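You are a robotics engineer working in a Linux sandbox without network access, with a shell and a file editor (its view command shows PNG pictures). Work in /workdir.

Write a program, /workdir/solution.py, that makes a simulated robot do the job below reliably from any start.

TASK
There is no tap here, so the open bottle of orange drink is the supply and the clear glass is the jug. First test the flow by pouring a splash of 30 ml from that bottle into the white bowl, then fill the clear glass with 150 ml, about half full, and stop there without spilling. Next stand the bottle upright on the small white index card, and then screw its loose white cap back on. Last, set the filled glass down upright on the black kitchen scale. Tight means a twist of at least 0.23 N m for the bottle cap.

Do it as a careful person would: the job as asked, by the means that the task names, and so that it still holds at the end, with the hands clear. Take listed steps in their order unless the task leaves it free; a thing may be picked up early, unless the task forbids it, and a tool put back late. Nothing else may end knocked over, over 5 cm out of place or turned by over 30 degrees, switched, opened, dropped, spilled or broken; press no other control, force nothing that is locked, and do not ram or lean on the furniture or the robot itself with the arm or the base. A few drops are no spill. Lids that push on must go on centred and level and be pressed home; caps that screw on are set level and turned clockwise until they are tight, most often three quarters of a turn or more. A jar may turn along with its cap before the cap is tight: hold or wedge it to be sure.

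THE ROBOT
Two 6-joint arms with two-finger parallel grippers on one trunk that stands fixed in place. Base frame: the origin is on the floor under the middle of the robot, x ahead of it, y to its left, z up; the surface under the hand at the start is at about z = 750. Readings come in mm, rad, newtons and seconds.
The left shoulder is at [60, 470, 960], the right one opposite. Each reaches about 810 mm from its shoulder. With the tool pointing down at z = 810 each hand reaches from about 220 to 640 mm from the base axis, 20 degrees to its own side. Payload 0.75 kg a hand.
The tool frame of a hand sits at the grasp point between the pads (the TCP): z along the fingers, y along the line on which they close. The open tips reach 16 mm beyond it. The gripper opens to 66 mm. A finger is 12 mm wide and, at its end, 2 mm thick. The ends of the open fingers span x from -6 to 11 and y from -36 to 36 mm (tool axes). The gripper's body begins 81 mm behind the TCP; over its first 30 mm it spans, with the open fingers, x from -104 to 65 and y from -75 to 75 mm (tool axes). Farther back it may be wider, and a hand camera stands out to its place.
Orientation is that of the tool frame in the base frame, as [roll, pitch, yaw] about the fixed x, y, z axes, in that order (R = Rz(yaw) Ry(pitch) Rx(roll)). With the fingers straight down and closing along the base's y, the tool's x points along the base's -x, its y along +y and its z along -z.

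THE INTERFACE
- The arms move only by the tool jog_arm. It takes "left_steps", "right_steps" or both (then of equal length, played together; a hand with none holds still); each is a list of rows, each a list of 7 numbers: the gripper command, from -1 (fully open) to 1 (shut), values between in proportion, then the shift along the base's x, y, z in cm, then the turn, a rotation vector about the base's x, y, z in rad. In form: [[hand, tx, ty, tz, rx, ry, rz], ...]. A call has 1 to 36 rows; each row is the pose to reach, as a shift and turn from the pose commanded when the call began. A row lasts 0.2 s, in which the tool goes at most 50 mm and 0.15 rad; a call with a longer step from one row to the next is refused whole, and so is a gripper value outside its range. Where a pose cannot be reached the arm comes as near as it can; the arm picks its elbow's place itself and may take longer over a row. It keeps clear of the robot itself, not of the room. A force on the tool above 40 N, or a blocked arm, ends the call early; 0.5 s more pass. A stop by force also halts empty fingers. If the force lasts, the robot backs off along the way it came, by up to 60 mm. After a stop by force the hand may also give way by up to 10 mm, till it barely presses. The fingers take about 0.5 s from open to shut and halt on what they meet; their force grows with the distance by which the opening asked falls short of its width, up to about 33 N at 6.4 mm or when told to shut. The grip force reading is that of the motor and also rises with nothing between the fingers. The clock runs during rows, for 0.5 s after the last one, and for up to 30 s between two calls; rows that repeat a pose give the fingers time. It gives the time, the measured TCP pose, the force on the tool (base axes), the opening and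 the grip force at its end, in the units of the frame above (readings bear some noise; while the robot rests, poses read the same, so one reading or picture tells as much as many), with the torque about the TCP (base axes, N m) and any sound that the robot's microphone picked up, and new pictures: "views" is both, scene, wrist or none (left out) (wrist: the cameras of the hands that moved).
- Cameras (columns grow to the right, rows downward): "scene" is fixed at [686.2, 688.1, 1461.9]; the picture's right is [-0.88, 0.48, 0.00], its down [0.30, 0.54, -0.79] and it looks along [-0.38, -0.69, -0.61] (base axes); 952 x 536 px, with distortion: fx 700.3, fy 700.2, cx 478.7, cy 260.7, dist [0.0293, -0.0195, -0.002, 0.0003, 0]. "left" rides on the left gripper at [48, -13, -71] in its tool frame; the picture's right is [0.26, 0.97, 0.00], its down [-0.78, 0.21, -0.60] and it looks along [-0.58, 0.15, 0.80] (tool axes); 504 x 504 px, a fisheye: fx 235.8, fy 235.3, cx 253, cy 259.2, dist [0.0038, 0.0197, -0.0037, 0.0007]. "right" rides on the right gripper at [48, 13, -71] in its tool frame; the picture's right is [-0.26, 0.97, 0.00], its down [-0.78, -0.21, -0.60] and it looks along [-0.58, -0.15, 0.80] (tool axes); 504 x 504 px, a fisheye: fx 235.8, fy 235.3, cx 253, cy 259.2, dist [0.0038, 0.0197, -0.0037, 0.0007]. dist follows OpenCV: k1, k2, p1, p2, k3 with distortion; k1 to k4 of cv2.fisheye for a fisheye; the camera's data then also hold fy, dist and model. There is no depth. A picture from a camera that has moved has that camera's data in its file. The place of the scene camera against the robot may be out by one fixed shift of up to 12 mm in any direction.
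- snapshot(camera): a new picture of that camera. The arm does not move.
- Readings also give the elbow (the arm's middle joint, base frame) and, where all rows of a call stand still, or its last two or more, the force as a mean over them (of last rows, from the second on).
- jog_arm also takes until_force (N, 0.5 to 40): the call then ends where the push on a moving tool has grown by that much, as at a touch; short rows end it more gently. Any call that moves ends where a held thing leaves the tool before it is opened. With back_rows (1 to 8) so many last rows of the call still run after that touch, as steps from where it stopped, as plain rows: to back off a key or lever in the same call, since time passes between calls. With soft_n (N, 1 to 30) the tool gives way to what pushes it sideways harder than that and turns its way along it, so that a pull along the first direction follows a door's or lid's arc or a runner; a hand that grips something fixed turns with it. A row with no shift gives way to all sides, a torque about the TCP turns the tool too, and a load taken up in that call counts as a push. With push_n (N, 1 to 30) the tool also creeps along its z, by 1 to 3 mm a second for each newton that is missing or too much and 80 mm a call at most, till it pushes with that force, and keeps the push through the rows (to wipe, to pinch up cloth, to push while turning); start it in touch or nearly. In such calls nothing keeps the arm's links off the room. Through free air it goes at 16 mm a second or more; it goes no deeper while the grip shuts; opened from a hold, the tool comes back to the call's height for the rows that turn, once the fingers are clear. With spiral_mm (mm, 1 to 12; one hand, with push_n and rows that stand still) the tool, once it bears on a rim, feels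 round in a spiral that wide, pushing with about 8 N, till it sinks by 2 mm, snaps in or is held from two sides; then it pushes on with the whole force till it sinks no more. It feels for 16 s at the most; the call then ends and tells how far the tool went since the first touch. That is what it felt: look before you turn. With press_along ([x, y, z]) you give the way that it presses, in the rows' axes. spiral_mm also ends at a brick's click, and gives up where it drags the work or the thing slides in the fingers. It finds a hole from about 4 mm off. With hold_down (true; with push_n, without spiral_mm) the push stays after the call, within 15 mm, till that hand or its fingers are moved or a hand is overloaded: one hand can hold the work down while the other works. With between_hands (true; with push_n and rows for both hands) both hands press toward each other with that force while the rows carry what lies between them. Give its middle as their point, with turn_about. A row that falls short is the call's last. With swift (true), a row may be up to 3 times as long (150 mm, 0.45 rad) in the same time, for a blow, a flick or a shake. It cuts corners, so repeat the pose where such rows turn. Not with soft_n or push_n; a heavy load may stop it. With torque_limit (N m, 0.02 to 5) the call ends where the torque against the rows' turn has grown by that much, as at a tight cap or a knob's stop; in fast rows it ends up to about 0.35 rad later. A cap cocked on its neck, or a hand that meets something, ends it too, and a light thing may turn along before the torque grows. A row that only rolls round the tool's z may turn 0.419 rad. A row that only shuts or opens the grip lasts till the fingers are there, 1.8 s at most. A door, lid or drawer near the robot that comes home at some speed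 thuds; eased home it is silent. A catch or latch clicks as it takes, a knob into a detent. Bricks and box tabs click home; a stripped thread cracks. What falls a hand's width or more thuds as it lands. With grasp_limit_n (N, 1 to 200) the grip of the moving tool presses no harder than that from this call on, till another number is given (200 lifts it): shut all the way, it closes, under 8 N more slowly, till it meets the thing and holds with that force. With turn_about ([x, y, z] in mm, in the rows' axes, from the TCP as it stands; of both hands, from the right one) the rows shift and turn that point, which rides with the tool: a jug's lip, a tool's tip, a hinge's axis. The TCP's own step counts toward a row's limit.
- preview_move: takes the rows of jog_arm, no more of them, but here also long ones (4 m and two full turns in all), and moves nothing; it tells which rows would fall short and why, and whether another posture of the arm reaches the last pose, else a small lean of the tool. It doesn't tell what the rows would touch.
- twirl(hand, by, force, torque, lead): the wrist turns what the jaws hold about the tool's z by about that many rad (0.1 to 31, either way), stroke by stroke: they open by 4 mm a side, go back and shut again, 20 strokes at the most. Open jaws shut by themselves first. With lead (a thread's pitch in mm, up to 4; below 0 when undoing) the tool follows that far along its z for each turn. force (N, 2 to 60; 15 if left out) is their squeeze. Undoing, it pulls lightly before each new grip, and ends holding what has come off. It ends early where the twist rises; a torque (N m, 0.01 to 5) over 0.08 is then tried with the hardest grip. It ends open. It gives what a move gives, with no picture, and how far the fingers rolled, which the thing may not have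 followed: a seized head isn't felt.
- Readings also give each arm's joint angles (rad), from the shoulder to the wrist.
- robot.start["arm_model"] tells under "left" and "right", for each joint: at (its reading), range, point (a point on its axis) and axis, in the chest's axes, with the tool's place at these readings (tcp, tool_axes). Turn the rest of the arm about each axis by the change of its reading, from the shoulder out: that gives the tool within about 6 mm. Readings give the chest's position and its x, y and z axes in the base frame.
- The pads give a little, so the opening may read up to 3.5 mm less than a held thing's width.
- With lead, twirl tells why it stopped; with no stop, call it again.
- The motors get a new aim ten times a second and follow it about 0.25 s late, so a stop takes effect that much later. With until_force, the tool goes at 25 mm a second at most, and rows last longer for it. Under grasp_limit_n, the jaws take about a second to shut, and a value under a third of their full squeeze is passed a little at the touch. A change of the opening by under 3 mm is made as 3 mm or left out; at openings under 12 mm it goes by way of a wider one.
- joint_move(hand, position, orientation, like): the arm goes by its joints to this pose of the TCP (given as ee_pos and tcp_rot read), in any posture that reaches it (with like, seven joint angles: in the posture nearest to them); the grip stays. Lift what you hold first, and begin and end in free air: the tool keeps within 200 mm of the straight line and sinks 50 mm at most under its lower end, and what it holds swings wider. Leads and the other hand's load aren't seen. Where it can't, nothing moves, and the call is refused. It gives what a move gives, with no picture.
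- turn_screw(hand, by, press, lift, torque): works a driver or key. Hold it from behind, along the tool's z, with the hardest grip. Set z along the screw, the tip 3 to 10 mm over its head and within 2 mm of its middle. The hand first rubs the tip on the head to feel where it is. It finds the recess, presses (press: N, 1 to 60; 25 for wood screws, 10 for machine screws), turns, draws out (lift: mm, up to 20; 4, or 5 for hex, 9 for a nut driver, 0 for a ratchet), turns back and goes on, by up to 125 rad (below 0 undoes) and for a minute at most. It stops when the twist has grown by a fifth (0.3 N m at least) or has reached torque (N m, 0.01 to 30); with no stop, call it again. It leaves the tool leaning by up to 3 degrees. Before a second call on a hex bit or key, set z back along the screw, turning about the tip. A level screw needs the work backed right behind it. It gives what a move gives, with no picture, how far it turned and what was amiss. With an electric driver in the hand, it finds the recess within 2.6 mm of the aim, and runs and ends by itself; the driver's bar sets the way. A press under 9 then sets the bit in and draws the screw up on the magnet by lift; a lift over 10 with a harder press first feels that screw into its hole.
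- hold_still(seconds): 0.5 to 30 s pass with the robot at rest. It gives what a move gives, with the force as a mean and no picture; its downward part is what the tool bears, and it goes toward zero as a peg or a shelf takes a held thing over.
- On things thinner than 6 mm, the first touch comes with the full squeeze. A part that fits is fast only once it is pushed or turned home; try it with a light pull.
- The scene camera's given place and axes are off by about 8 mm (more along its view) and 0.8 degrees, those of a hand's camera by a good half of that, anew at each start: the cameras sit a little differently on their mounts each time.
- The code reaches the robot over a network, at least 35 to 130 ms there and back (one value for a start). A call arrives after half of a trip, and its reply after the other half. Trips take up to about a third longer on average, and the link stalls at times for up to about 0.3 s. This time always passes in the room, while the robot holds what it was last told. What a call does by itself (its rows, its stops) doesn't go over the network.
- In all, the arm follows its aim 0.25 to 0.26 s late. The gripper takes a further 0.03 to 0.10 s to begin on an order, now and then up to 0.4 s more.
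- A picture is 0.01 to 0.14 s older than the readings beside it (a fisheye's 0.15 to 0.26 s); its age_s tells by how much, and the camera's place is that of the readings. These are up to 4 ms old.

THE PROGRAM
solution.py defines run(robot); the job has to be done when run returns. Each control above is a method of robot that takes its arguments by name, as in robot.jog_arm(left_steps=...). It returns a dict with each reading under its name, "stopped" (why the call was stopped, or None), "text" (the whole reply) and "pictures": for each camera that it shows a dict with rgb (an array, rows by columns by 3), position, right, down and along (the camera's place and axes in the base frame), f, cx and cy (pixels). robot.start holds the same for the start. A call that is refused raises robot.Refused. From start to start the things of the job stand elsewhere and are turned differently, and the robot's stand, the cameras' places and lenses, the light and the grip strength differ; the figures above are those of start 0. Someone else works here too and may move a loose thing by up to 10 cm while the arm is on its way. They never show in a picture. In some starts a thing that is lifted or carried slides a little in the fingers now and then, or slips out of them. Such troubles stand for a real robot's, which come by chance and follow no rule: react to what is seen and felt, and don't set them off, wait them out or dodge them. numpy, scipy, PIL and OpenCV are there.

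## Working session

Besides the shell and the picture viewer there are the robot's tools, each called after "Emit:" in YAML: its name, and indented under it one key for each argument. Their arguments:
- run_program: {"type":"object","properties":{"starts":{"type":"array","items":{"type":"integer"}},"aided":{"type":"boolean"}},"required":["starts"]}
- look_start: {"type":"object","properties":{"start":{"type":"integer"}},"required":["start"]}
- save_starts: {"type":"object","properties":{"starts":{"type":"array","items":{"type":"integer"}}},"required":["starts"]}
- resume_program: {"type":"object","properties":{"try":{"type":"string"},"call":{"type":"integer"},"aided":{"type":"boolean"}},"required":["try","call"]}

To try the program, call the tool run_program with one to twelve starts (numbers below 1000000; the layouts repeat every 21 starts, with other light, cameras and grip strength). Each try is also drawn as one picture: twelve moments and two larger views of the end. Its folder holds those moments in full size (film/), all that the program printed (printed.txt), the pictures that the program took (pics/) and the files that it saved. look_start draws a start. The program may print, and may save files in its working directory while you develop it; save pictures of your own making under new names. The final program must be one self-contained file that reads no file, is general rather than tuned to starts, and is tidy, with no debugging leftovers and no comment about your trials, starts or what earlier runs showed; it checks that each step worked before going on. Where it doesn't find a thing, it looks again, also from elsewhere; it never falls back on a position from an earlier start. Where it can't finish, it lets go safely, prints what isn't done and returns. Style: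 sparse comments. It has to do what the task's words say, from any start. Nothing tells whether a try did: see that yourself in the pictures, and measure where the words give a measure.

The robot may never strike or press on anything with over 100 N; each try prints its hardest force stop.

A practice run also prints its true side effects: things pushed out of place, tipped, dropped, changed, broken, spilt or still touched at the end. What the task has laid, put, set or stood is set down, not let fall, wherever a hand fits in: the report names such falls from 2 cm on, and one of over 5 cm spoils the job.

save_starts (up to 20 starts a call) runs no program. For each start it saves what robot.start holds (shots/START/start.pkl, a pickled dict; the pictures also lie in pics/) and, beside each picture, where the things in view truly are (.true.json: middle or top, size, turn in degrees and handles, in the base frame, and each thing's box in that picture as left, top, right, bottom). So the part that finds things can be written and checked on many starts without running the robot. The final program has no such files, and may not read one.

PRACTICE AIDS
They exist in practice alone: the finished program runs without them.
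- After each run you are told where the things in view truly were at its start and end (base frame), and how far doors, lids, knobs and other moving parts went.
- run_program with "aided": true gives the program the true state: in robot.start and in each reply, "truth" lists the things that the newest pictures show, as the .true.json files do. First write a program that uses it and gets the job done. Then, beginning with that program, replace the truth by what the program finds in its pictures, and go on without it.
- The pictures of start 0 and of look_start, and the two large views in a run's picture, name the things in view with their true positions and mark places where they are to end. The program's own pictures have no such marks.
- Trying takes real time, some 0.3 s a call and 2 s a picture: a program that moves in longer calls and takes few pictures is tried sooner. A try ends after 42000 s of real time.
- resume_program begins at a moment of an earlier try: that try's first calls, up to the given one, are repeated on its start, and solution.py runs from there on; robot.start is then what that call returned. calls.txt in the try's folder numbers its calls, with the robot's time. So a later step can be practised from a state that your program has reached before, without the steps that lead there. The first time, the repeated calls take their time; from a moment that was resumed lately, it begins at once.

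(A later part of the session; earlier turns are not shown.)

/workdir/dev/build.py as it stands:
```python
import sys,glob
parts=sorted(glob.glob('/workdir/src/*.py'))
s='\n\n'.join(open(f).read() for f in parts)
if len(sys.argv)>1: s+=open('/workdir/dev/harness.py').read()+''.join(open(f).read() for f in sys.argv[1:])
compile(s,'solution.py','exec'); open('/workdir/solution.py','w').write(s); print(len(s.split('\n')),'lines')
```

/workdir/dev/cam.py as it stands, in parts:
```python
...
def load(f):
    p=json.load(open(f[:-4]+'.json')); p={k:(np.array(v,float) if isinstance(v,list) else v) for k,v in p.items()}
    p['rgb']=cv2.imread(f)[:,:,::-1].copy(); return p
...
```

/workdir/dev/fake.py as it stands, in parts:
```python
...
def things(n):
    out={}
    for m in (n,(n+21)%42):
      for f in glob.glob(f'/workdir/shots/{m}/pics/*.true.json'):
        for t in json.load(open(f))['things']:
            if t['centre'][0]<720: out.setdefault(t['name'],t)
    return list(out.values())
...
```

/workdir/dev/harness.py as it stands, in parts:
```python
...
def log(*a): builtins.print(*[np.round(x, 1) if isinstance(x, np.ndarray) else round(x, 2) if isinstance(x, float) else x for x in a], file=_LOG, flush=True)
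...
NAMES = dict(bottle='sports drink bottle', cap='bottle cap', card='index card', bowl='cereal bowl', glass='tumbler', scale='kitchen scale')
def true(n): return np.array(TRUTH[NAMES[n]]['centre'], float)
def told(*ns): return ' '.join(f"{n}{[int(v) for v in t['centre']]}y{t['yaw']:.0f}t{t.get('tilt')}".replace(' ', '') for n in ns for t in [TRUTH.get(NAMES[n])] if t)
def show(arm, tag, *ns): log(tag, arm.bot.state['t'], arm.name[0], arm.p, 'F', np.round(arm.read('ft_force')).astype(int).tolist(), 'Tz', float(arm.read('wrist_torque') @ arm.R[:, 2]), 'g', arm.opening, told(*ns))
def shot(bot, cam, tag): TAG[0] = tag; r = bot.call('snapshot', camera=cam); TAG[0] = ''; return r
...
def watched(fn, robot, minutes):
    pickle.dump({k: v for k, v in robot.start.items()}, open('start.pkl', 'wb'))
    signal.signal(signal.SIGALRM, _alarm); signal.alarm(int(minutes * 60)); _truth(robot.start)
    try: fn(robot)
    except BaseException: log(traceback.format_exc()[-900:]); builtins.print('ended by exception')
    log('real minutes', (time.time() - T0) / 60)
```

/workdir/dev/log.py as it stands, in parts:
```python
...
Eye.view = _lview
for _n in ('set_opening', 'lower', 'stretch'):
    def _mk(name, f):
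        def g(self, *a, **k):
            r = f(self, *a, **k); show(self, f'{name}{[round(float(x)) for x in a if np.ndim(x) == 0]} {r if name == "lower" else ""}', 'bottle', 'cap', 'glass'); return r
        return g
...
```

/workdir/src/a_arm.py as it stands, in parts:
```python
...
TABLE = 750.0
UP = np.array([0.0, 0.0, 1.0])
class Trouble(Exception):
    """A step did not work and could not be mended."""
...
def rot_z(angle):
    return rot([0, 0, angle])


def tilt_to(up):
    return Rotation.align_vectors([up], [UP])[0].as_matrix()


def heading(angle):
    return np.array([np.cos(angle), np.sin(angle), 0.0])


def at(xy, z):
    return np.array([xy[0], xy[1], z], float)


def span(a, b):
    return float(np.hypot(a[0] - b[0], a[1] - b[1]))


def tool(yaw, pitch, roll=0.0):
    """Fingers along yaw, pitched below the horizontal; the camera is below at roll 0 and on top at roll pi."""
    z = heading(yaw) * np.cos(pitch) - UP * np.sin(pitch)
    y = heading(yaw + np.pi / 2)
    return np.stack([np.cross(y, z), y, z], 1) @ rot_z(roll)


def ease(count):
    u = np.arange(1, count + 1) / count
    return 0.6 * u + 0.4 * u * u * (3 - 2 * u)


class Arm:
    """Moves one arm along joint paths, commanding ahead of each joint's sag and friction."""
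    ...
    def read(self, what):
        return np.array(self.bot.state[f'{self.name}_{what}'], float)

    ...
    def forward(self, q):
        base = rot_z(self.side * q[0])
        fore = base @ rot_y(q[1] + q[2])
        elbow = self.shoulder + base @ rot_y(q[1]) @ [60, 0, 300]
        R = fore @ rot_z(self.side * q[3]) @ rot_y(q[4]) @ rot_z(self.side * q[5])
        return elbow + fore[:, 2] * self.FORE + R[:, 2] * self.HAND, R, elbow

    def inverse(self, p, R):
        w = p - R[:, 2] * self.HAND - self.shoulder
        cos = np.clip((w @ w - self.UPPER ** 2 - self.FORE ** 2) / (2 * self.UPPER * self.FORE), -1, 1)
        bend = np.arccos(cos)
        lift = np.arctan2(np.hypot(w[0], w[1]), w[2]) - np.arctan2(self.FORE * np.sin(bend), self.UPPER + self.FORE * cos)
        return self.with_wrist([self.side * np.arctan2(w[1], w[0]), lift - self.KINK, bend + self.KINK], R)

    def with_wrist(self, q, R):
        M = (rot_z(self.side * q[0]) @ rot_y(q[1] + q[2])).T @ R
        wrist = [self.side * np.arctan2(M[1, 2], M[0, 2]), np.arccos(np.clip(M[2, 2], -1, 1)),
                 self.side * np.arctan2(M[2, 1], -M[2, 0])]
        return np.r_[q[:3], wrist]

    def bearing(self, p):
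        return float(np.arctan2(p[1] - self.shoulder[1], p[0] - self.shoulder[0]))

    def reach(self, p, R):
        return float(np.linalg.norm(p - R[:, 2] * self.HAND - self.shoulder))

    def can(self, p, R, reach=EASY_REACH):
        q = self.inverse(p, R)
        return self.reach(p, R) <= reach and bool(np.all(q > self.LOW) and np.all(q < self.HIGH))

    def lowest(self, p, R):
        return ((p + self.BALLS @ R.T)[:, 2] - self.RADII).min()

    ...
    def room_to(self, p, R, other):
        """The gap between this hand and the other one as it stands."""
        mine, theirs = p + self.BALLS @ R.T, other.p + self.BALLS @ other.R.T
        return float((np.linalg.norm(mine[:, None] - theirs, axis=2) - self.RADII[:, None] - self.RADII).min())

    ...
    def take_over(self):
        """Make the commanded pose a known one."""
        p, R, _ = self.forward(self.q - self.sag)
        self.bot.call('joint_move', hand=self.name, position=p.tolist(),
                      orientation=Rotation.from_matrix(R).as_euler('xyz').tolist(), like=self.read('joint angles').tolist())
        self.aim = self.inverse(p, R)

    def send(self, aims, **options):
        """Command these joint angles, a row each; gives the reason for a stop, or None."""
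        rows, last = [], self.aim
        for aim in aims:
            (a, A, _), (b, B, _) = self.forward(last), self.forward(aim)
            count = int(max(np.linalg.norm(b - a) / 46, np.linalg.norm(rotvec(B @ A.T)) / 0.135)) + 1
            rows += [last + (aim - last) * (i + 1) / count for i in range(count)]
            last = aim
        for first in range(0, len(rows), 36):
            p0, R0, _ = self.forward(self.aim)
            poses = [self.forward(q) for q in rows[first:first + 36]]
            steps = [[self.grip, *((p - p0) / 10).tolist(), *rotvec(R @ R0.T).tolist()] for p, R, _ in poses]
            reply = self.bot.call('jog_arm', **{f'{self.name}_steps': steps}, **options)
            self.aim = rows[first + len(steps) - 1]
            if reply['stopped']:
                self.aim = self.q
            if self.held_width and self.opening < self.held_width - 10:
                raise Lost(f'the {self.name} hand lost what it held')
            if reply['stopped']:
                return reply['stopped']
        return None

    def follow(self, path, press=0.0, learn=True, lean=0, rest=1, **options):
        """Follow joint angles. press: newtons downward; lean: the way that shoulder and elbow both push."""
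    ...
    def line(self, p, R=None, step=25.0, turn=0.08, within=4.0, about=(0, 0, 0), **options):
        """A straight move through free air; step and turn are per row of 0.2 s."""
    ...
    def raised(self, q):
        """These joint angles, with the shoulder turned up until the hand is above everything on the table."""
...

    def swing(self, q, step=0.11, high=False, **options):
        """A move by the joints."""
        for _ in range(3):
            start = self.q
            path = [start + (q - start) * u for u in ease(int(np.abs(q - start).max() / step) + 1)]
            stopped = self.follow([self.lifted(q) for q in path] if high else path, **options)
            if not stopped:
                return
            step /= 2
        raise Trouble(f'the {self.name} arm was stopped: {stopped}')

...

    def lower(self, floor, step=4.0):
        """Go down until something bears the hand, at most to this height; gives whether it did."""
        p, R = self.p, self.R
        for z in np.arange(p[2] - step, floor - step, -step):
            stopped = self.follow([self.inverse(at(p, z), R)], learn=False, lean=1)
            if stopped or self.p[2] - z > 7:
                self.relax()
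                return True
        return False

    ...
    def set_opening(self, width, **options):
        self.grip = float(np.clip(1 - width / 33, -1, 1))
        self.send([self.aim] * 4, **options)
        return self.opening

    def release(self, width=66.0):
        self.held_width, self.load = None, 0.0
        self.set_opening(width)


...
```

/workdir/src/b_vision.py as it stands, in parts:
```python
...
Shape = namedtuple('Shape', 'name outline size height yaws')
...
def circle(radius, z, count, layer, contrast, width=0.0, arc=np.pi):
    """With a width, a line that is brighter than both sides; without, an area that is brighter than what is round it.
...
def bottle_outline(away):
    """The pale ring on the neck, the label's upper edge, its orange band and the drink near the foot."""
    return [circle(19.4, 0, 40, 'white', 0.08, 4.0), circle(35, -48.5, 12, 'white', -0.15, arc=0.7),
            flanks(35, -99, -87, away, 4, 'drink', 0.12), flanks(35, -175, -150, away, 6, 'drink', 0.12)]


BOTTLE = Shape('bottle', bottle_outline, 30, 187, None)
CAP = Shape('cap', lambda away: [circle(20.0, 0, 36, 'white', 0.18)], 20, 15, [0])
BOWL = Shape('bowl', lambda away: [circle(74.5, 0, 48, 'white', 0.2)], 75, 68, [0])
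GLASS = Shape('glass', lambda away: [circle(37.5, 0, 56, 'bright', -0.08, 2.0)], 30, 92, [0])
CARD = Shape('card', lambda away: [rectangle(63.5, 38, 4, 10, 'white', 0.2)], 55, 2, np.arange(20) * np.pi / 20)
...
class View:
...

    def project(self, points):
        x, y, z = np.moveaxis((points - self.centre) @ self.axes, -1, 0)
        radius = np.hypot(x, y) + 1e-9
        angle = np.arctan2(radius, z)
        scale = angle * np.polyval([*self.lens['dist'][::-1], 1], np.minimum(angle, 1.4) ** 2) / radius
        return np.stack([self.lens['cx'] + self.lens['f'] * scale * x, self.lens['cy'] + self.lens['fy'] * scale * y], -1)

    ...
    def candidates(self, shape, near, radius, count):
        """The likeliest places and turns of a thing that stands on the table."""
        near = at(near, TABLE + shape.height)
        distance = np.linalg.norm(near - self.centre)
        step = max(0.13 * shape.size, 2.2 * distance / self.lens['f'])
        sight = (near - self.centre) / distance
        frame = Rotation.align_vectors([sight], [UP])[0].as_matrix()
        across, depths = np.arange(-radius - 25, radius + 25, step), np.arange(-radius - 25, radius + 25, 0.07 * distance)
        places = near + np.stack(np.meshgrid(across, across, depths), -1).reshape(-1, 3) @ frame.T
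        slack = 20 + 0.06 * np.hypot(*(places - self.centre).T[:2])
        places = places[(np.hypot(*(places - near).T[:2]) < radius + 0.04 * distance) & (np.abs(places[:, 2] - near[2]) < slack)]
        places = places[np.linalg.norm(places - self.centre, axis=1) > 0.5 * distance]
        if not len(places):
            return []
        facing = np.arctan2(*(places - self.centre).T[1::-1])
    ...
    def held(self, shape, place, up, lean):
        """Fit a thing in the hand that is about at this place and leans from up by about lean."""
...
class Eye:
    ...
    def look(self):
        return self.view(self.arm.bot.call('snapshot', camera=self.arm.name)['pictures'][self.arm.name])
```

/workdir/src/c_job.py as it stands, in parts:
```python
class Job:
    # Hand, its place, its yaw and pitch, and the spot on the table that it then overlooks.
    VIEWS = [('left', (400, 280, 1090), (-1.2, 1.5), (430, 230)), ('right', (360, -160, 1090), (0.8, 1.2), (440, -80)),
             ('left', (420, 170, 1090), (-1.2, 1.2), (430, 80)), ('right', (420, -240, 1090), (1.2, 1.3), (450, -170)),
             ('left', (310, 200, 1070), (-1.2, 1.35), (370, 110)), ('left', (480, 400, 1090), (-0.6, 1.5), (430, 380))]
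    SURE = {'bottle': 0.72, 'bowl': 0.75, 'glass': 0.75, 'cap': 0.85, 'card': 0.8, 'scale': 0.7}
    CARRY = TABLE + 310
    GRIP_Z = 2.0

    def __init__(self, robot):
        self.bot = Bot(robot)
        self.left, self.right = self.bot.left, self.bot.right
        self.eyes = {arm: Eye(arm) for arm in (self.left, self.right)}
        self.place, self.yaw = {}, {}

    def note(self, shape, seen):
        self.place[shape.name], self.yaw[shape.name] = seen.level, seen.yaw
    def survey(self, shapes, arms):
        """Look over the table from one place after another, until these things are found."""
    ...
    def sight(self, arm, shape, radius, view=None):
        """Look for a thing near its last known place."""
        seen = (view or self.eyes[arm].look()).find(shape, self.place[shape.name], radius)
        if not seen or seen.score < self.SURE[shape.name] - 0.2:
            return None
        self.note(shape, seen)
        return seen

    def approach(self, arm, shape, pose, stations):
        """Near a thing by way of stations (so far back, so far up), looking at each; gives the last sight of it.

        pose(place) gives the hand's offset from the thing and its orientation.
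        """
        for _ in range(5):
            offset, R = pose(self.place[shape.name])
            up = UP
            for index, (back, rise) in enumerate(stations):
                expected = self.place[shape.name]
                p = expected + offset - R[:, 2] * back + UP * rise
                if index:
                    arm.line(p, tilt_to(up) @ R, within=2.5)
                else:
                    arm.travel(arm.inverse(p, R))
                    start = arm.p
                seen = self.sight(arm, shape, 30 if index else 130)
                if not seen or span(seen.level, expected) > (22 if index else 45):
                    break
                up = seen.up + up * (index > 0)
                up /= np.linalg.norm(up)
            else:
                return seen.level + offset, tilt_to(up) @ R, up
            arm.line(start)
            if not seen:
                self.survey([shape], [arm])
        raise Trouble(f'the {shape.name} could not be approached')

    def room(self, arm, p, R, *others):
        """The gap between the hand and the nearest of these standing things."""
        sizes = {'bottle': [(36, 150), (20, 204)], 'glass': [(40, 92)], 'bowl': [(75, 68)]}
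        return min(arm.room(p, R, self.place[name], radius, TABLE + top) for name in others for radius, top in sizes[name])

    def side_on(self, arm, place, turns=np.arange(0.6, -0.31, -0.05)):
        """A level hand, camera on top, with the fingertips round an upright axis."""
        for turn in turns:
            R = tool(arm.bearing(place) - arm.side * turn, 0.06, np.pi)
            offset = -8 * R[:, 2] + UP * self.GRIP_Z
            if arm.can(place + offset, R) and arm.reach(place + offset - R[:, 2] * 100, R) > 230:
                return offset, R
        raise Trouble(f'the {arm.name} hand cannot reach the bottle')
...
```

```bash
cd /workdir
python3 - <<'E'
s=open('src/a_arm.py').read()
s=s.replace("""            if self.held_width and self.opening < self.held_width - 10:
""","""            if self.held_width is not None and (self.opening < self.held_width - 10 or 'held thing left' in (reply['stopped'] or '')):
""")
a=s.index("    def swing("); b=s.index("    def lower(")
s=s[:a]+'''    def swing(self, q, step=0.11, shape=np.array, **options):
        """A move by the joints; shape may alter the angles along the way."""
        for _ in range(3):
            start = self.q
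            path = [shape(start + (q - start) * u) for u in ease(int(np.abs(q - start).max() / step) + 1)]
            stopped = self.follow(path, **options)
            if not stopped:
                return
            step /= 2
        raise Trouble(f'the {self.name} arm was stopped: {stopped}')

    def lifted(self, q):
        """Like raised, but the wrist keeps its angles."""
        p, R, _ = self.forward(q)
        missing = max(self.CLEAR - self.lowest(p, R), 0)
        return q - [0, missing / max(span(p, self.shoulder), 150), 0, 0, 0, 0]

    def travel(self, q):
        """Up, over everything and down to these joint angles, with nothing in the hand that could spill."""
        up, over = self.raised(self.q), self.raised(q)
        if np.abs(up - self.q).max() > 0.005:
            self.swing(up, 0.06, lean=-1)
        self.draw_in(self.EASY_REACH)
        self.swing(over, shape=self.lifted)
        if np.abs(over - q).max() > 0.005:
            self.swing(q, 0.05)

    def park(self):
        self.travel(self.PARKED)

    def stretch(self, p, R):
        """Near full stretch, shoulder and elbow turning against each other read as a large force: go up and over."""
        def level(q):
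            return self.with_wrist(q, R)

        for _ in range(2):
            start, goal = self.q, self.inverse(p, R)
            shoulder, elbow = (goal - start)[1:3]
            if shoulder * elbow < 0 and abs(elbow) > 0.02:
                self.swing(level([goal[0], min(start[1], goal[1]), min(start[2], goal[2])]), 0.05, level, lean=-1)
                shoulder = 1
            self.swing(goal, 0.04, level, lean=np.sign(shoulder))
            if np.linalg.norm(self.p - p) < 4:
                return

    def draw_in(self, reach):
        p, R = self.p, self.R
        if self.reach(p, R) > reach + 10:
            wrist = p - R[:, 2] * self.HAND - self.shoulder
            self.stretch(p - at(wrist, 0) * (1 - np.sqrt(reach ** 2 - wrist[2] ** 2) / np.hypot(*wrist[:2])), R)

    def hoist(self, height):
        """Lift the load. Far out the shoulder can hold it but not raise it: the elbow lifts, then the hand folds in."""
        R, path = self.R, [self.q]
        if self.reach(self.p, R) < 465:
            self.line(at(self.p, self.p[2] + 25), step=7)
            self.line(at(self.p, height), step=18)
            return
        for row in range(1, 36):
            if self.forward(path[-1])[0][2] < height and path[-1][2] > 0.4:
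                path.append(self.with_wrist(path[-1] - [0, 0, min(0.008 * row, 0.04), 0, 0, 0], R))
        self.follow(path, learn=False, lean=-1)
        for fold in (1.3, 1.65, 2.0):
            q, R = self.q, self.R
            turn = self.side * (q[0] - fold) - np.arctan2(R[1, 2], R[0, 2])
            path = [self.with_wrist(q, rot_z(turn * u) @ R) for u in ease(int(abs(turn) / 0.08) + 1)]
            path += [self.with_wrist(q - [0, rise, 0, 0, 0, 0], rot_z(turn) @ R) for rise in (0.01, 0.025, 0.04)]
            self.follow(path, learn=False, lean=-1)
            if q[1] - self.q[1] > 0.02:
                self.draw_in(510)
                return
        raise Trouble(f'the {self.name} arm cannot lift the load')

'''+s[b:]
open('src/a_arm.py','w').write(s)

s=open('src/b_vision.py').read()
s=s.replace("""CAP = Shape(""","""NECK = Shape('neck', lambda away: bottle_outline(away)[:1], 20, 187, [0])
CAP = Shape(""")
s=s.replace("""    def project(self, points):""","""    def hide(self, place, up, *rings):
        \"\"\"Leave out what lies behind a round thing, given by the radii and heights of its rings.\"\"\"
        points = np.vstack([circle(radius, z, 24, None, 0).points for radius, z in rings]) @ tilt_to(up).T + place
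        cv2.fillPoly(self.clear, [cv2.convexHull(self.project(points).round().astype(np.int32))], 0)
        return self

    def project(self, points):""")
s=s.replace("frame = Rotation.align_vectors([sight], [UP])[0].as_matrix()","frame = tilt_to(sight)")
open('src/b_vision.py','w').write(s)

s=open('src/c_job.py').read()
a=s.index("    def approach(")
s=s[:a].replace("    GRIP_Z = 2.0\n","")+'''    def approach(self, arm, shape, pose, stations):
        """Near a thing by way of stations (so far back, so far up), looking at each.

        pose(place) gives the hand's offset from the thing and its orientation. Gives the pose and the true vertical.
        """
        for _ in range(5):
            offset, R = pose(self.place[shape.name])
            up = UP
            for index, (back, rise) in enumerate(stations):
                expected = self.place[shape.name]
                p = expected + offset - R[:, 2] * back + UP * rise
                if index:
                    arm.line(p, tilt_to(up) @ R, within=2.5)
                else:
                    arm.travel(arm.inverse(p, R))
                    start = arm.p
                seen = self.sight(arm, shape, 30 if index else 130)
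                if not seen or span(seen.level, expected) > (22 if index else 45):
                    break
                up = seen.up + up * (index > 0)
                up /= np.linalg.norm(up)
            else:
                return seen.level + offset, tilt_to(up) @ R, up
            arm.line(start)
            if not seen:
                self.survey([shape], [arm])
        raise Trouble(f'the {shape.name} could not be approached')

    def room(self, arm, p, R, *others):
        """The gap between the hand and the nearest of these standing things."""
        sizes = {'bottle': [(36, 150), (20, 204)], 'glass': [(40, 92)], 'bowl': [(75, 68)]}
        return min(arm.room(p, R, self.place[name], radius, TABLE + top) for name in others for radius, top in sizes[name])

    def side_on(self, arm, place, rise=1.5, depth=8.0, reach=Arm.EASY_REACH):
        """A level hand, camera on top, with the fingertips round the bottle's axis."""
        def pose(turn):
            R = tool(arm.bearing(place) - arm.side * turn, 0.06, np.pi)
            return UP * rise - depth * R[:, 2], R

        def merit(turn):
            offset, R = pose(turn)
            near, far = place + offset, place + offset - 100 * R[:, 2]
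            if not arm.can(near, R, reach) or arm.reach(far, R) < 180:
                return -1e3
            gap = min(self.room(arm, near + (far - near) * k, R, 'glass', 'bowl') for k in (0, 0.25, 0.5))
            return min(gap, 25) - 10 * abs(turn - 0.5) - max(arm.reach(near, R) - Arm.EASY_REACH, 0)

        turn = max(np.arange(0.1 if reach > Arm.EASY_REACH else 0.25, 1.2, 0.05), key=merit)
        if merit(turn) == -1e3:
            raise Trouble(f'the {arm.name} hand cannot reach the bottle')
        return pose(turn)

    def from_above(self, arm, p, others, steepest=np.pi / 2, reach=535):
        """The steepest orientation that reaches this point, clear of the standing things."""
        def merit(angles):
            R = tool(arm.bearing(p) + angles[0], angles[1])
            if not (arm.can(p, R, reach) and arm.can(p - R[:, 2] * 110, R)):
                return -1e3
            gap = min(self.room(arm, p - R[:, 2] * back, R, *others) for back in (0, 55, 110))
            return min(gap, 30) + 12 * angles[1] - 5 * abs(angles[0])

        angles = max(((turn, pitch) for turn in np.arange(-1.5, 1.51, 0.15) for pitch in np.arange(steepest, 0.6, -0.07)), key=merit)
        if merit(angles) == -1e3:
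            raise Trouble(f'the {arm.name} hand cannot reach {np.round(p).tolist()}')
        return tool(arm.bearing(p) + angles[0], angles[1])

    def again_if_lost(self, arm, step):
        for _ in range(3):
            try:
                return step()
            except Lost:
                arm.release()
                arm.line(arm.p + UP * 40)
        return step()

    def take_bottle(self, arm):
        """Take the bottle by its neck, with the fingers below the lip, and lift it clear of everything."""
        for _ in range(4):
            p, R, up = self.approach(arm, BOTTLE, lambda place: self.side_on(arm, place), [(100, 80), (45, 5), (0, 0)])
            if np.linalg.norm(p - arm.p) > 1.5:
                arm.line(p, R, within=1.5)
            self.origin = arm.p, arm.R
            self.ring, self.axis = np.array([-2.0, 0, 8]), arm.R.T @ up
            if 31 < arm.set_opening(0) < 43 and self.inspect_bottle(arm) and self.ring[0] > -7.5 and 2 < self.ring[2] < 11:
                arm.held_width, arm.load = 35.0, 2.8
                arm.hoist(self.CARRY)
                self.inspect_bottle(arm)
                return
            arm.release()
            arm.line(arm.p - arm.R[:, 2] * 60)
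        raise Trouble('the bottle could not be gripped')

    def inspect_bottle(self, arm, view=None):
        """See how the bottle sits in the hand."""
        seen = (view or self.eyes[arm].look()).held(BOTTLE, arm.p + arm.R @ self.ring, arm.R @ self.axis, 0.08)
        if seen.score > 0.45:
            self.ring, self.axis = arm.R.T @ (seen.place - arm.p), arm.R.T @ seen.up
        return seen.score > 0.45

    def set_down(self, arm, height):
        """Lower what is held until it stands, which should be at about this height of the hand, and let go."""
        arm.line(at(arm.p, height + 14), step=14)
        if not arm.lower(height - 35):
            raise Trouble('nothing took the weight of the held thing')
        arm.release(arm.opening + 8)

    def put_bottle_back(self):
        arm, (p, R) = self.left, self.origin
        arm.line(at(p, self.CARRY), R, step=18)
        self.set_down(arm, p[2])
        arm.set_opening(66)
        arm.line(arm.p - arm.R[:, 2] * 60 + UP * 25)
        if not self.sight(arm, BOTTLE, 40):
            self.survey([BOTTLE], [arm])
        arm.park()

    def spot_on_card(self):
        """The card's middle, or so far along the card that the left hand can reach the bottle to hold it."""
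        card, along = self.place['card'], heading(self.yaw['card'])
        spots = [card + along * shift for shift in sorted(np.arange(-22, 23, 2), key=abs)]
        return min(spots, key=lambda spot: max(span(spot, self.left.shoulder), 795))

    def stand_bottle(self):
        arm = self.right
        self.take_bottle(arm)
        for index, aside in enumerate([(0, 80, 20), (0, 70, 10), (0, 130, 0), (0, 20, 40), (0, 80, 20)]):
            spot = self.spot_on_card()
            R = self.side_on(arm, at(spot, TABLE + 187))[1]
            R = tilt_to(R @ self.axis).T @ R
            arm.line(at(spot + R @ aside, self.CARRY) - R @ self.ring, R, step=20)
            view = self.eyes[arm].look()
            self.inspect_bottle(arm, view)
            seen = self.sight(arm, CARD, 130, view.hide(arm.p + arm.R @ self.ring, arm.R @ self.axis, (22, 0), (36, -44), (36, -187)))
            if seen and span(self.spot_on_card(), spot) < 30:
                break
        else:
            raise Trouble('the card was not found')
        R = tilt_to(R @ self.axis).T @ R
        p = self.spot_on_card() + UP * 186 - R @ self.ring
        arm.line(at(p, arm.p[2] - 30), tilt_to(seen.up) @ R, step=15, within=3)
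        self.set_down(arm, p[2])
        arm.set_opening(66)
        self.place['bottle'] = at(self.spot_on_card(), TABLE + 187)
        arm.line(arm.p - arm.R[:, 2] * 70 + UP * 50)
        if not self.sight(arm, BOTTLE, 40):
            raise Trouble('the bottle does not stand on the card')

    def plan_strokes(self, steepest=np.pi / 2, other=None):
        """The right hand's pitch for turning the cap, and the yaw at which a stroke begins."""
        arm, p = self.right, self.place['bottle'] + UP * 28

        def margin(pitch, first):
            turns = [tool(yaw, pitch) for yaw in np.linspace(first, first - self.STROKE, 5)]
            if not all(arm.can(p, R, 535) for R in turns):
                return -1e3
            return min(min(arm.room_to(p, R, other) for R in turns) if other else 99, 22) - 3 * abs(first - self.STROKE / 2 - arm.bearing(p))

        for least in (12, 3):
            for pitch in np.arange(steepest, 0.6, -0.05):
                first = max(arm.bearing(p) + np.arange(-1, 2.2, 0.1), key=lambda first: margin(pitch, first))
                if margin(pitch, first) > least:
                    return pitch, first
        raise Trouble('there is no room to turn the cap')

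    def cap_grip(self, R):
        """From the middle of the cap's top to the hand, with the fingertips 3 mm short of the cap's lower edge."""
        return at(-R @ [5, 0, 10], -12 - (R @ [11, 0, 16])[2])

    def take_cap(self):
        arm = self.right

        def pose(place):
            R = self.from_above(arm, place, ['bottle', 'glass'], self.plan_strokes()[0])
            return self.cap_grip(R), R

        for _ in range(4):
            p, R, up = self.approach(arm, CAP, pose, [(110, 0), (25, 10)])
            arm.line(p + UP * 8, R, step=10, within=2)
            arm.line(p, R, step=4, within=2)
            self.cap, self.cap_axis = arm.R.T @ (self.place['cap'] - arm.p), arm.R.T @ up
            if 36 < arm.set_opening(0) < 44:
                arm.held_width = 40.0
                arm.line(arm.p + UP * 25, step=8)
                arm.line(arm.p - arm.R[:, 2] * 60)
                self.inspect_cap()
                return
            arm.release()
            arm.line(arm.p - arm.R[:, 2] * 60)
        raise Trouble('the cap could not be gripped')

    def inspect_cap(self, view=None):
        arm = self.right
        seen = (view or self.eyes[arm].look()).held(CAP, arm.p + arm.R @ (self.cap * [1, 0, 1]), arm.R @ self.cap_axis, 0.03)
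        if seen.score > 0.5:
            self.cap, self.cap_axis = arm.R.T @ (seen.place - arm.p), arm.R.T @ seen.up
        return seen.score > 0.5

    def hold_bottle(self):
        """The left fingertips take the bottle's shoulder, below where the cap will be."""
        arm = self.left

        def pose(place):
            depth = np.clip(span(place, arm.shoulder) - 785, 10, 21)
            return self.side_on(arm, place, -19, depth, 600)

        back = max(60.0, span(self.place['bottle'], arm.shoulder) - 750)
        p, R, _ = self.approach(arm, BOTTLE, pose, [(back + 50, 100), (back, 30)])
        for _ in range(2):
            (arm.stretch if arm.reach(p, R) > arm.EASY_REACH else arm.line)(p, R)
            expected = self.place['bottle']
            if self.sight(arm, BOTTLE, 20):
                p = p + self.place['bottle'] - expected
            if np.linalg.norm(p - arm.p) < 5:
                break
        if not 42 < arm.set_opening(0) < 62:
            raise Trouble('the bottle could not be held')

    def seat_cap(self):
        arm = self.right
        pitch, first = self.plan_strokes(np.arcsin(-self.cap_axis[2]), self.left)
        R = tool(first - 0.4, pitch)
        _, _, up = self.approach(arm, BOTTLE, lambda place: (-R @ [25, 0, 75], R), [(0, 40), (0, 0)])
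        R = tilt_to(up) @ tilt_to(R @ self.cap_axis).T @ R
        ring = self.place['bottle']
        for _ in range(4):
            arm.line(ring + up * 40 - R @ self.cap, R, step=8, within=1.5)
            view = self.eyes[arm].look()
            self.inspect_cap(view)
            cap = arm.p + arm.R @ self.cap
            seen = view.hide(cap, up, (21, 0), (21, -15)).held(NECK, ring, up, 0.01)
            if seen.score > 0.4:
                ring = seen.place
            if np.linalg.norm(np.cross(ring - cap, up)) < 1.0:
                break
        self.up, self.ring_place = up, ring
'''
s=s.replace("    CARRY = TABLE + 310\n","    CARRY = TABLE + 310\n    STROKE = 1.3\n")
open('src/c_job.py','w').write(s)
s=open('dev/log.py').read()
s=s.replace("('set_opening', 'lower', 'stretch')","('set_opening', 'lower', 'stretch', 'hoist')").replace("'bottle', 'cap', 'glass'); return r","*WATCH); return r")+"WATCH = ['bottle']\n"
open('dev/log.py','w').write(s)
E
cat > dev/f2.py <<'E'
def rel(): 
    c, b = true('cap'), true('bottle'); return c - b
def go(robot):
    j = Job(robot); L, Rr = j.left, j.right
    L.take_over(); Rr.take_over()
    j.survey([BOTTLE, BOWL, GLASS], [L, Rr]); log(told(*NAMES))
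    def first():
        j.take_bottle(L); show(L, 'lifted', 'bottle'); j.put_bottle_back(); show(L, 'back', 'bottle')
    j.again_if_lost(L, first)
    j.survey([CARD, CAP], [Rr, L])
    j.again_if_lost(Rr, j.stand_bottle); shot(j.bot, 'scene', 's'); log('STOOD', told('bottle', 'card'), 'spot', j.spot_on_card() - j.place['card'], 'miss', true('bottle') - true('card') - j.spot_on_card() + j.place['card'])
    WATCH[:] = ['bottle', 'cap']
    j.again_if_lost(Rr, j.take_cap); Rr.park()
    j.hold_bottle(); shot(j.bot, 'scene', 's')
    j.seat_cap(); shot(j.bot, 'left', 'hover'); log('HOVER', rel(), told('cap', 'bottle'))
    Rr.lower(Rr.p[2] - 25, 3.); shot(j.bot, 'left', 'down'); shot(j.bot, 'right', 'down'); log('DOWN', rel(), told('cap', 'bottle'))
def run(robot): watched(go, robot, 20)
E
python3 dev/build.py dev/log.py dev/f2.py
```

```text
1009 lines
```

Emit:
run_program:
  starts: [1,3,4,7,9,12]
  aided: true

```text
start 1: the program ran to its end; ended at 211 s after 135 calls; force stops 0; side effects: orange drink is still touched; orange drink/cap is still touched; picture: runs/017_start1/film.png
truly, at the start (base frame, mm): sports drink bottle middle [504.0, -92.0, 852.0], turned 81.0 degrees; cereal bowl middle [391.0, 302.0, 784.0], turned -125.0 degrees; tumbler middle [512.0, 10.0, 796.0], turned -7.0 degrees; index card middle [480.0, -200.0, 751.0], turned -90.0 degrees; kitchen scale middle [332.0, 57.0, 759.0], turned -7.0 degrees; bottle cap middle [380.0, -140.0, 757.0], turned -90.0 degrees; kitchen scale tare button middle [377.0, -35.0, 769.0], slid to -0.0 (shut 0.0, open 2.0)
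truly, at the end (base frame, mm): sports drink bottle middle [479.0, -182.0, 854.0], turned 79.0 degrees; cereal bowl middle [391.0, 302.0, 784.0], turned -125.0 degrees; tumbler middle [512.0, 10.0, 796.0], turned -7.0 degrees; index card middle [479.0, -200.0, 751.0], turned -91.0 degrees; kitchen scale middle [332.0, 57.0, 759.0], turned -7.0 degrees; bottle cap middle [479.0, -181.0, 963.0], turned -77.0 degrees; paracord middle [603.0, -315.0, 753.0]; beaded sleeve middle [675.0, -251.0, 758.0], turned 130.0 degrees; lighter middle [679.0, -247.0, 758.0], turned 130.0 degrees; right sunglasses arm middle [711.0, -94.0, 773.0], turned to 0.0 degrees (shut 0.0, open 90.0); paracord offcut middle [521.0, -456.0, 752.0]; left sunglasses arm middle [696.0, 26.0, 773.0], turned to -0.0 degrees (shut 0.0, open 82.0); bottle cap middle [833.0, -167.0, 950.0], turned -110.0 degrees; sports drink bottle middle [833.0, -167.0, 852.0], turned -110.0 degrees; sunglasses middle [770.0, -24.0, 771.0], turned -82.0 degrees; candle lid middle [750.0, -400.0, 791.0], turned -90.0 degrees
truly, parts that move: kitchen scale tare button slides from 0 (shut) to 2 (open) mm: -0 at the start, -0 to -0 on the way, -0 at the end; pepper dial turns from 0 (shut) to 90 (open) degrees: 90 at the start, 90 to 90 on the way, 90 at the end; salt dial turns from 0 (shut) to 90 (open) degrees: 0 at the start, 0 to 0 on the way, 0 at the end; left sunglasses arm turns from 0 (shut) to 82 (open) degrees: -0 at the start, -0 to -0 on the way, -0 at the end; right sunglasses arm turns from 0 (shut) to 90 (open) degrees: 0 at the start, 0 to 0 on the way, 0 at the end

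start 3: the program ran to its end; ended at 188 s after 107 calls; force stops 0; side effects: orange drink is still touched; orange drink/cap is still touched; picture: runs/017_start3/film.png
truly, at the start (base frame, mm): sports drink bottle middle [539.0, 12.0, 852.0], turned -9.0 degrees; cereal bowl middle [369.0, 358.0, 784.0], turned 36.0 degrees; tumbler middle [536.0, 209.0, 796.0], turned -169.0 degrees; index card middle [527.0, -141.0, 751.0], turned 92.0 degrees; kitchen scale middle [365.0, 120.0, 759.0], turned -90.0 degrees; kitchen scale tare button middle [279.0, 65.0, 769.0], slid to -0.0 (shut 0.0, open 2.0); cord lock middle [635.0, -569.0, 756.0], turned -75.0 degrees; bottle cap middle [430.0, -40.0, 757.0], turned -90.0 degrees
truly, at the end (base frame, mm): sports drink bottle middle [522.0, -141.0, 854.0], turned -9.0 degrees; cereal bowl middle [369.0, 358.0, 784.0], turned 36.0 degrees; tumbler middle [536.0, 209.0, 796.0], turned -169.0 degrees; index card middle [527.0, -141.0, 751.0], turned 92.0 degrees; kitchen scale middle [365.0, 120.0, 759.0], turned -90.0 degrees; bottle cap middle [449.0, -433.0, 1098.0], turned -142.0 degrees; paracord middle [653.0, -215.0, 753.0]; beaded sleeve middle [725.0, -151.0, 758.0], turned 130.0 degrees; lighter middle [729.0, -147.0, 758.0], turned 130.0 degrees; paracord offcut middle [571.0, -356.0, 752.0]; right sunglasses arm middle [761.0, 6.0, 773.0], turned to 0.0 degrees (shut 0.0, open 90.0); candle lid middle [800.0, -300.0, 791.0], turned -90.0 degrees; candle tin middle [800.0, -300.0, 771.0], turned -90.0 degrees; bottle cap middle [883.0, -67.0, 950.0], turned -110.0 degrees; left sunglasses arm middle [746.0, 126.0, 773.0], turned to -0.0 degrees (shut 0.0, open 82.0); sports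 drink bottle middle [883.0, -67.0, 852.0], turned -110.0 degrees
truly, parts that move: kitchen scale tare button slides from 0 (shut) to 2 (open) mm: -0 at the start, -0 to -0 on the way, -0 at the end; pepper dial turns from 0 (shut) to 90 (open) degrees: 90 at the start, 90 to 90 on the way, 90 at the end; salt dial turns from 0 (shut) to 90 (open) degrees: 0 at the start, 0 to 0 on the way, 0 at the end; right sunglasses arm turns from 0 (shut) to 90 (open) degrees: 0 at the start, 0 to 0 on the way, 0 at the end; left sunglasses arm turns from 0 (shut) to 82 (open) degrees: -0 at the start, -0 to -0 on the way, -0 at the end
ended by exception

start 4: the program ran to its end; ended at 39 s after 22 calls; force stops 3, the hardest at 40 N; side effects: orange drink is still touched; picture: runs/017_start4/film.png
truly, at the start (base frame, mm): sports drink bottle middle [561.0, -68.0, 852.0], turned 3.0 degrees; cereal bowl middle [474.0, 212.0, 784.0], turned -2.0 degrees; tumbler middle [552.0, 79.0, 796.0], turned -87.0 degrees; index card middle [545.0, -216.0, 751.0], turned 94.0 degrees; kitchen scale middle [365.0, 20.0, 759.0], turned -90.0 degrees; kitchen scale tare button middle [279.0, -35.0, 769.0], slid to -0.0 (shut 0.0, open 2.0); bottle cap middle [430.0, -140.0, 757.0], turned -90.0 degrees
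truly, at the end (base frame, mm): sports drink bottle middle [514.0, 154.0, 989.0], turned 82.0 degrees; cereal bowl middle [474.0, 212.0, 784.0], turned -2.0 degrees; tumbler middle [552.0, 79.0, 796.0], turned -87.0 degrees; index card middle [545.0, -216.0, 751.0], turned 94.0 degrees; kitchen scale middle [365.0, 20.0, 759.0], turned -90.0 degrees; shaker lid middle [676.0, 236.0, 831.0], turned -52.0 degrees; pepper dial middle [676.0, 236.0, 830.0], turned to 90.0 degrees (shut 0.0, open 90.0); shaker lid middle [706.0, 198.0, 831.0], turned -70.0 degrees; salt dial middle [707.0, 198.0, 830.0], turned to 0.0 degrees (shut 0.0, open 90.0); kitchen scale tare button middle [279.0, -35.0, 769.0], slid to -0.0 (shut 0.0, open 2.0); bottle cap middle [430.0, -140.0, 757.0], turned -90.0 degrees; pepper shaker middle [676.0, 236.0, 791.0], turned -52.0 degrees; paracord middle [630.0, 153.0, 753.0]; salt shaker middle [706.0, 198.0, 791.0], turned -70.0 degrees; left sunglasses arm middle [746.0, 27.0, 773.0], turned to -0.0 degrees (shut 0.0, open 82.0)
truly, parts that move: kitchen scale tare button slides from 0 (shut) to 2 (open) mm: -0 at the start, -0 to -0 on the way, -0 at the end; pepper dial turns from 0 (shut) to 90 (open) degrees: 90 at the start, 90 to 90 on the way, 90 at the end; salt dial turns from 0 (shut) to 90 (open) degrees: 0 at the start, 0 to 0 on the way, 0 at the end; left sunglasses arm turns from 0 (shut) to 82 (open) degrees: -0 at the start, -0 to -0 on the way, -0 at the end; right sunglasses arm turns from 0 (shut) to 90 (open) degrees: 0 at the start, 0 to 0 on the way, 0 at the end; spark wheel turns from 0 (shut) to 360 (open) degrees: 0 at the start, 0 to 0 on the way, 0 at the end
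ended by exception

start 7: the program ran to its end; ended at 49 s after 28 calls; force stops 0; side effects: orange drink tipped; spilled 281 ml or g; something was spilt; picture: runs/017_start7/film.png
truly, at the start (base frame, mm): sports drink bottle middle [543.0, 34.0, 852.0], turned 25.0 degrees; cereal bowl middle [447.0, 344.0, 784.0], turned -22.0 degrees; tumbler middle [543.0, 183.0, 796.0], turned 89.0 degrees; index card middle [532.0, -135.0, 751.0], turned 3.0 degrees; kitchen scale middle [345.0, 102.0, 759.0], turned 84.0 degrees; kitchen scale tare button middle [436.0, 147.0, 769.0], slid to -0.0 (shut 0.0, open 2.0); black plunger middle [624.0, -571.0, 756.0], slid to -0.0 (shut 0.0, open 4.0); cord lock middle [635.0, -569.0, 756.0], turned -75.0 degrees; bottle cap middle [430.0, -40.0, 757.0], turned -90.0 degrees
truly, at the end (base frame, mm): sports drink bottle middle [637.0, 159.0, 787.0], turned 138.0 degrees; cereal bowl middle [447.0, 344.0, 784.0], turned -22.0 degrees; tumbler middle [543.0, 185.0, 796.0], turned 90.0 degrees; index card middle [532.0, -135.0, 751.0], turned 3.0 degrees; kitchen scale middle [345.0, 102.0, 759.0], turned 84.0 degrees; kitchen scale tare button middle [436.0, 147.0, 769.0], slid to -0.0 (shut 0.0, open 2.0); bottle cap middle [430.0, -40.0, 757.0], turned -90.0 degrees; paracord middle [629.0, 253.0, 753.0]; left sunglasses arm middle [746.0, 127.0, 773.0], turned to -0.0 degrees (shut 0.0, open 82.0); shaker lid middle [706.0, 298.0, 831.0], turned -70.0 degrees; salt dial middle [707.0, 298.0, 830.0], turned to 0.0 degrees (shut 0.0, open 90.0); cord lock middle [635.0, -569.0, 756.0], turned -75.0 degrees; right sunglasses arm middle [761.0, 6.0, 773.0], turned to 0.0 degrees (shut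 0.0, open 90.0); shaker lid middle [676.0, 336.0, 831.0], turned -52.0 degrees; pepper dial middle [676.0, 336.0, 830.0], turned to 90.0 degrees (shut 0.0, open 90.0); salt shaker middle [706.0, 298.0, 791.0], turned -70.0 degrees
truly, parts that move: kitchen scale tare button slides from 0 (shut) to 2 (open) mm: -0 at the start, -0 to -0 on the way, -0 at the end; black plunger slides from 0 (shut) to 4 (open) mm: -0 at the start, -0 to -0 on the way, -0 at the end; pepper dial turns from 0 (shut) to 90 (open) degrees: 90 at the start, 90 to 90 on the way, 90 at the end; salt dial turns from 0 (shut) to 90 (open) degrees: 0 at the start, 0 to 0 on the way, 0 at the end; left sunglasses arm turns from 0 (shut) to 82 (open) degrees: -0 at the start, -0 to -0 on the way, -0 at the end; right sunglasses arm turns from 0 (shut) to 90 (open) degrees: 0 at the start, 0 to 0 on the way, 0 at the end
ended by exception

start 9: the program ran to its end; ended at 177 s after 104 calls; force stops 0; side effects: orange drink/cap is still touched; picture: runs/017_start9/film.png
truly, at the start (base frame, mm): sports drink bottle middle [560.0, -40.0, 852.0], turned -90.0 degrees; cereal bowl middle [528.0, 340.0, 784.0], turned 87.0 degrees; tumbler middle [532.0, 61.0, 796.0], turned 6.0 degrees; index card middle [547.0, -183.0, 751.0], turned 100.0 degrees; kitchen scale middle [350.0, 84.0, 759.0], turned 160.0 degrees; kitchen scale tare button middle [328.0, 184.0, 769.0], slid to -0.0 (shut 0.0, open 2.0); bottle cap middle [430.0, -90.0, 757.0], turned -90.0 degrees
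truly, at the end (base frame, mm): sports drink bottle middle [538.0, -167.0, 854.0], turned -99.0 degrees; cereal bowl middle [528.0, 340.0, 784.0], turned 87.0 degrees; tumbler middle [532.0, 61.0, 796.0], turned 6.0 degrees; index card middle [547.0, -183.0, 751.0], turned 100.0 degrees; kitchen scale middle [350.0, 84.0, 759.0], turned 160.0 degrees; bottle cap middle [447.0, -431.0, 1091.0], turned -131.0 degrees; paracord offcut middle [571.0, -406.0, 752.0]; shaker lid middle [677.0, 285.0, 831.0], turned -52.0 degrees; pepper dial middle [676.0, 286.0, 830.0], turned to 90.0 degrees (shut 0.0, open 90.0); paracord offcut middle [566.0, 576.0, 752.0]; pepper shaker middle [677.0, 285.0, 791.0], turned -52.0 degrees; shaker lid middle [706.0, 248.0, 831.0], turned -70.0 degrees; salt dial middle [707.0, 248.0, 830.0], turned to 0.0 degrees (shut 0.0, open 90.0); kitchen scale tare button middle [328.0, 184.0, 769.0], slid to -0.0 (shut 0.0, open 2.0); paracord middle [653.0, -265.0, 753.0]; salt shaker middle [706.0, 248.0, 791.0], turned -70.0 degrees
truly, parts that move: kitchen scale tare button slides from 0 (shut) to 2 (open) mm: -0 at the start, -0 to -0 on the way, -0 at the end; pepper dial turns from 0 (shut) to 90 (open) degrees: 90 at the start, 90 to 90 on the way, 90 at the end; salt dial turns from 0 (shut) to 90 (open) degrees: 0 at the start, 0 to 0 on the way, 0 at the end; left sunglasses arm turns from 0 (shut) to 82 (open) degrees: -0 at the start, -0 to -0 on the way, -0 at the end; right sunglasses arm turns from 0 (shut) to 90 (open) degrees: 0 at the start, 0 to 0 on the way, 0 at the end
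ended by exception

start 12: the program ran to its end; ended at 154 s after 94 calls; force stops 1, the hardest at 40 N; side effects: orange drink/cap is still touched; picture: runs/017_start12/film.png
truly, at the start (base frame, mm): sports drink bottle middle [481.0, -28.0, 852.0], turned -91.0 degrees; cereal bowl middle [338.0, 252.0, 784.0], turned 100.0 degrees; tumbler middle [490.0, 94.0, 796.0], turned 102.0 degrees; index card middle [476.0, -255.0, 751.0], turned -44.0 degrees; kitchen scale middle [337.0, 27.0, 759.0], turned 0.0 degrees; kitchen scale tare button middle [392.0, -59.0, 769.0], slid to -0.0 (shut 0.0, open 2.0); bottle cap middle [380.0, -140.0, 757.0], turned -90.0 degrees
truly, at the end (base frame, mm): sports drink bottle middle [441.0, -232.0, 854.0], turned -101.0 degrees; cereal bowl middle [338.0, 252.0, 784.0], turned 100.0 degrees; tumbler middle [475.0, 124.0, 796.0], turned 92.0 degrees; index card middle [476.0, -255.0, 751.0], turned -44.0 degrees; kitchen scale middle [337.0, 27.0, 759.0], turned 0.0 degrees; bottle cap middle [447.0, -433.0, 1094.0], turned -136.0 degrees; paracord offcut middle [521.0, -456.0, 752.0]; paracord offcut middle [516.0, 526.0, 752.0]; shaker lid middle [627.0, 235.0, 831.0], turned -52.0 degrees; pepper dial middle [626.0, 236.0, 830.0], turned to 90.0 degrees (shut 0.0, open 90.0); paracord middle [603.0, -315.0, 753.0]; pepper shaker middle [627.0, 235.0, 791.0], turned -52.0 degrees; shaker lid middle [656.0, 198.0, 831.0], turned -70.0 degrees; salt dial middle [657.0, 198.0, 830.0], turned to 0.0 degrees (shut 0.0, open 90.0); candle lid middle [750.0, -400.0, 791.0], turned -90.0 degrees; cord lock middle [585.0, -669.0, 756.0], turned -75.0 degrees
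truly, parts that move: kitchen scale tare button slides from 0 (shut) to 2 (open) mm: -0 at the start, -0 to -0 on the way, -0 at the end; pepper dial turns from 0 (shut) to 90 (open) degrees: 90 at the start, 90 to 90 on the way, 90 at the end; salt dial turns from 0 (shut) to 90 (open) degrees: 0 at the start, 0 to 0 on the way, 0 at the end; left sunglasses arm turns from 0 (shut) to 82 (open) degrees: -0 at the start, -0 to -0 on the way, -0 at the end; right sunglasses arm turns from 0 (shut) to 90 (open) degrees: 0 at the start, 0 to 0 on the way, 0 at the end
ended by exception
```

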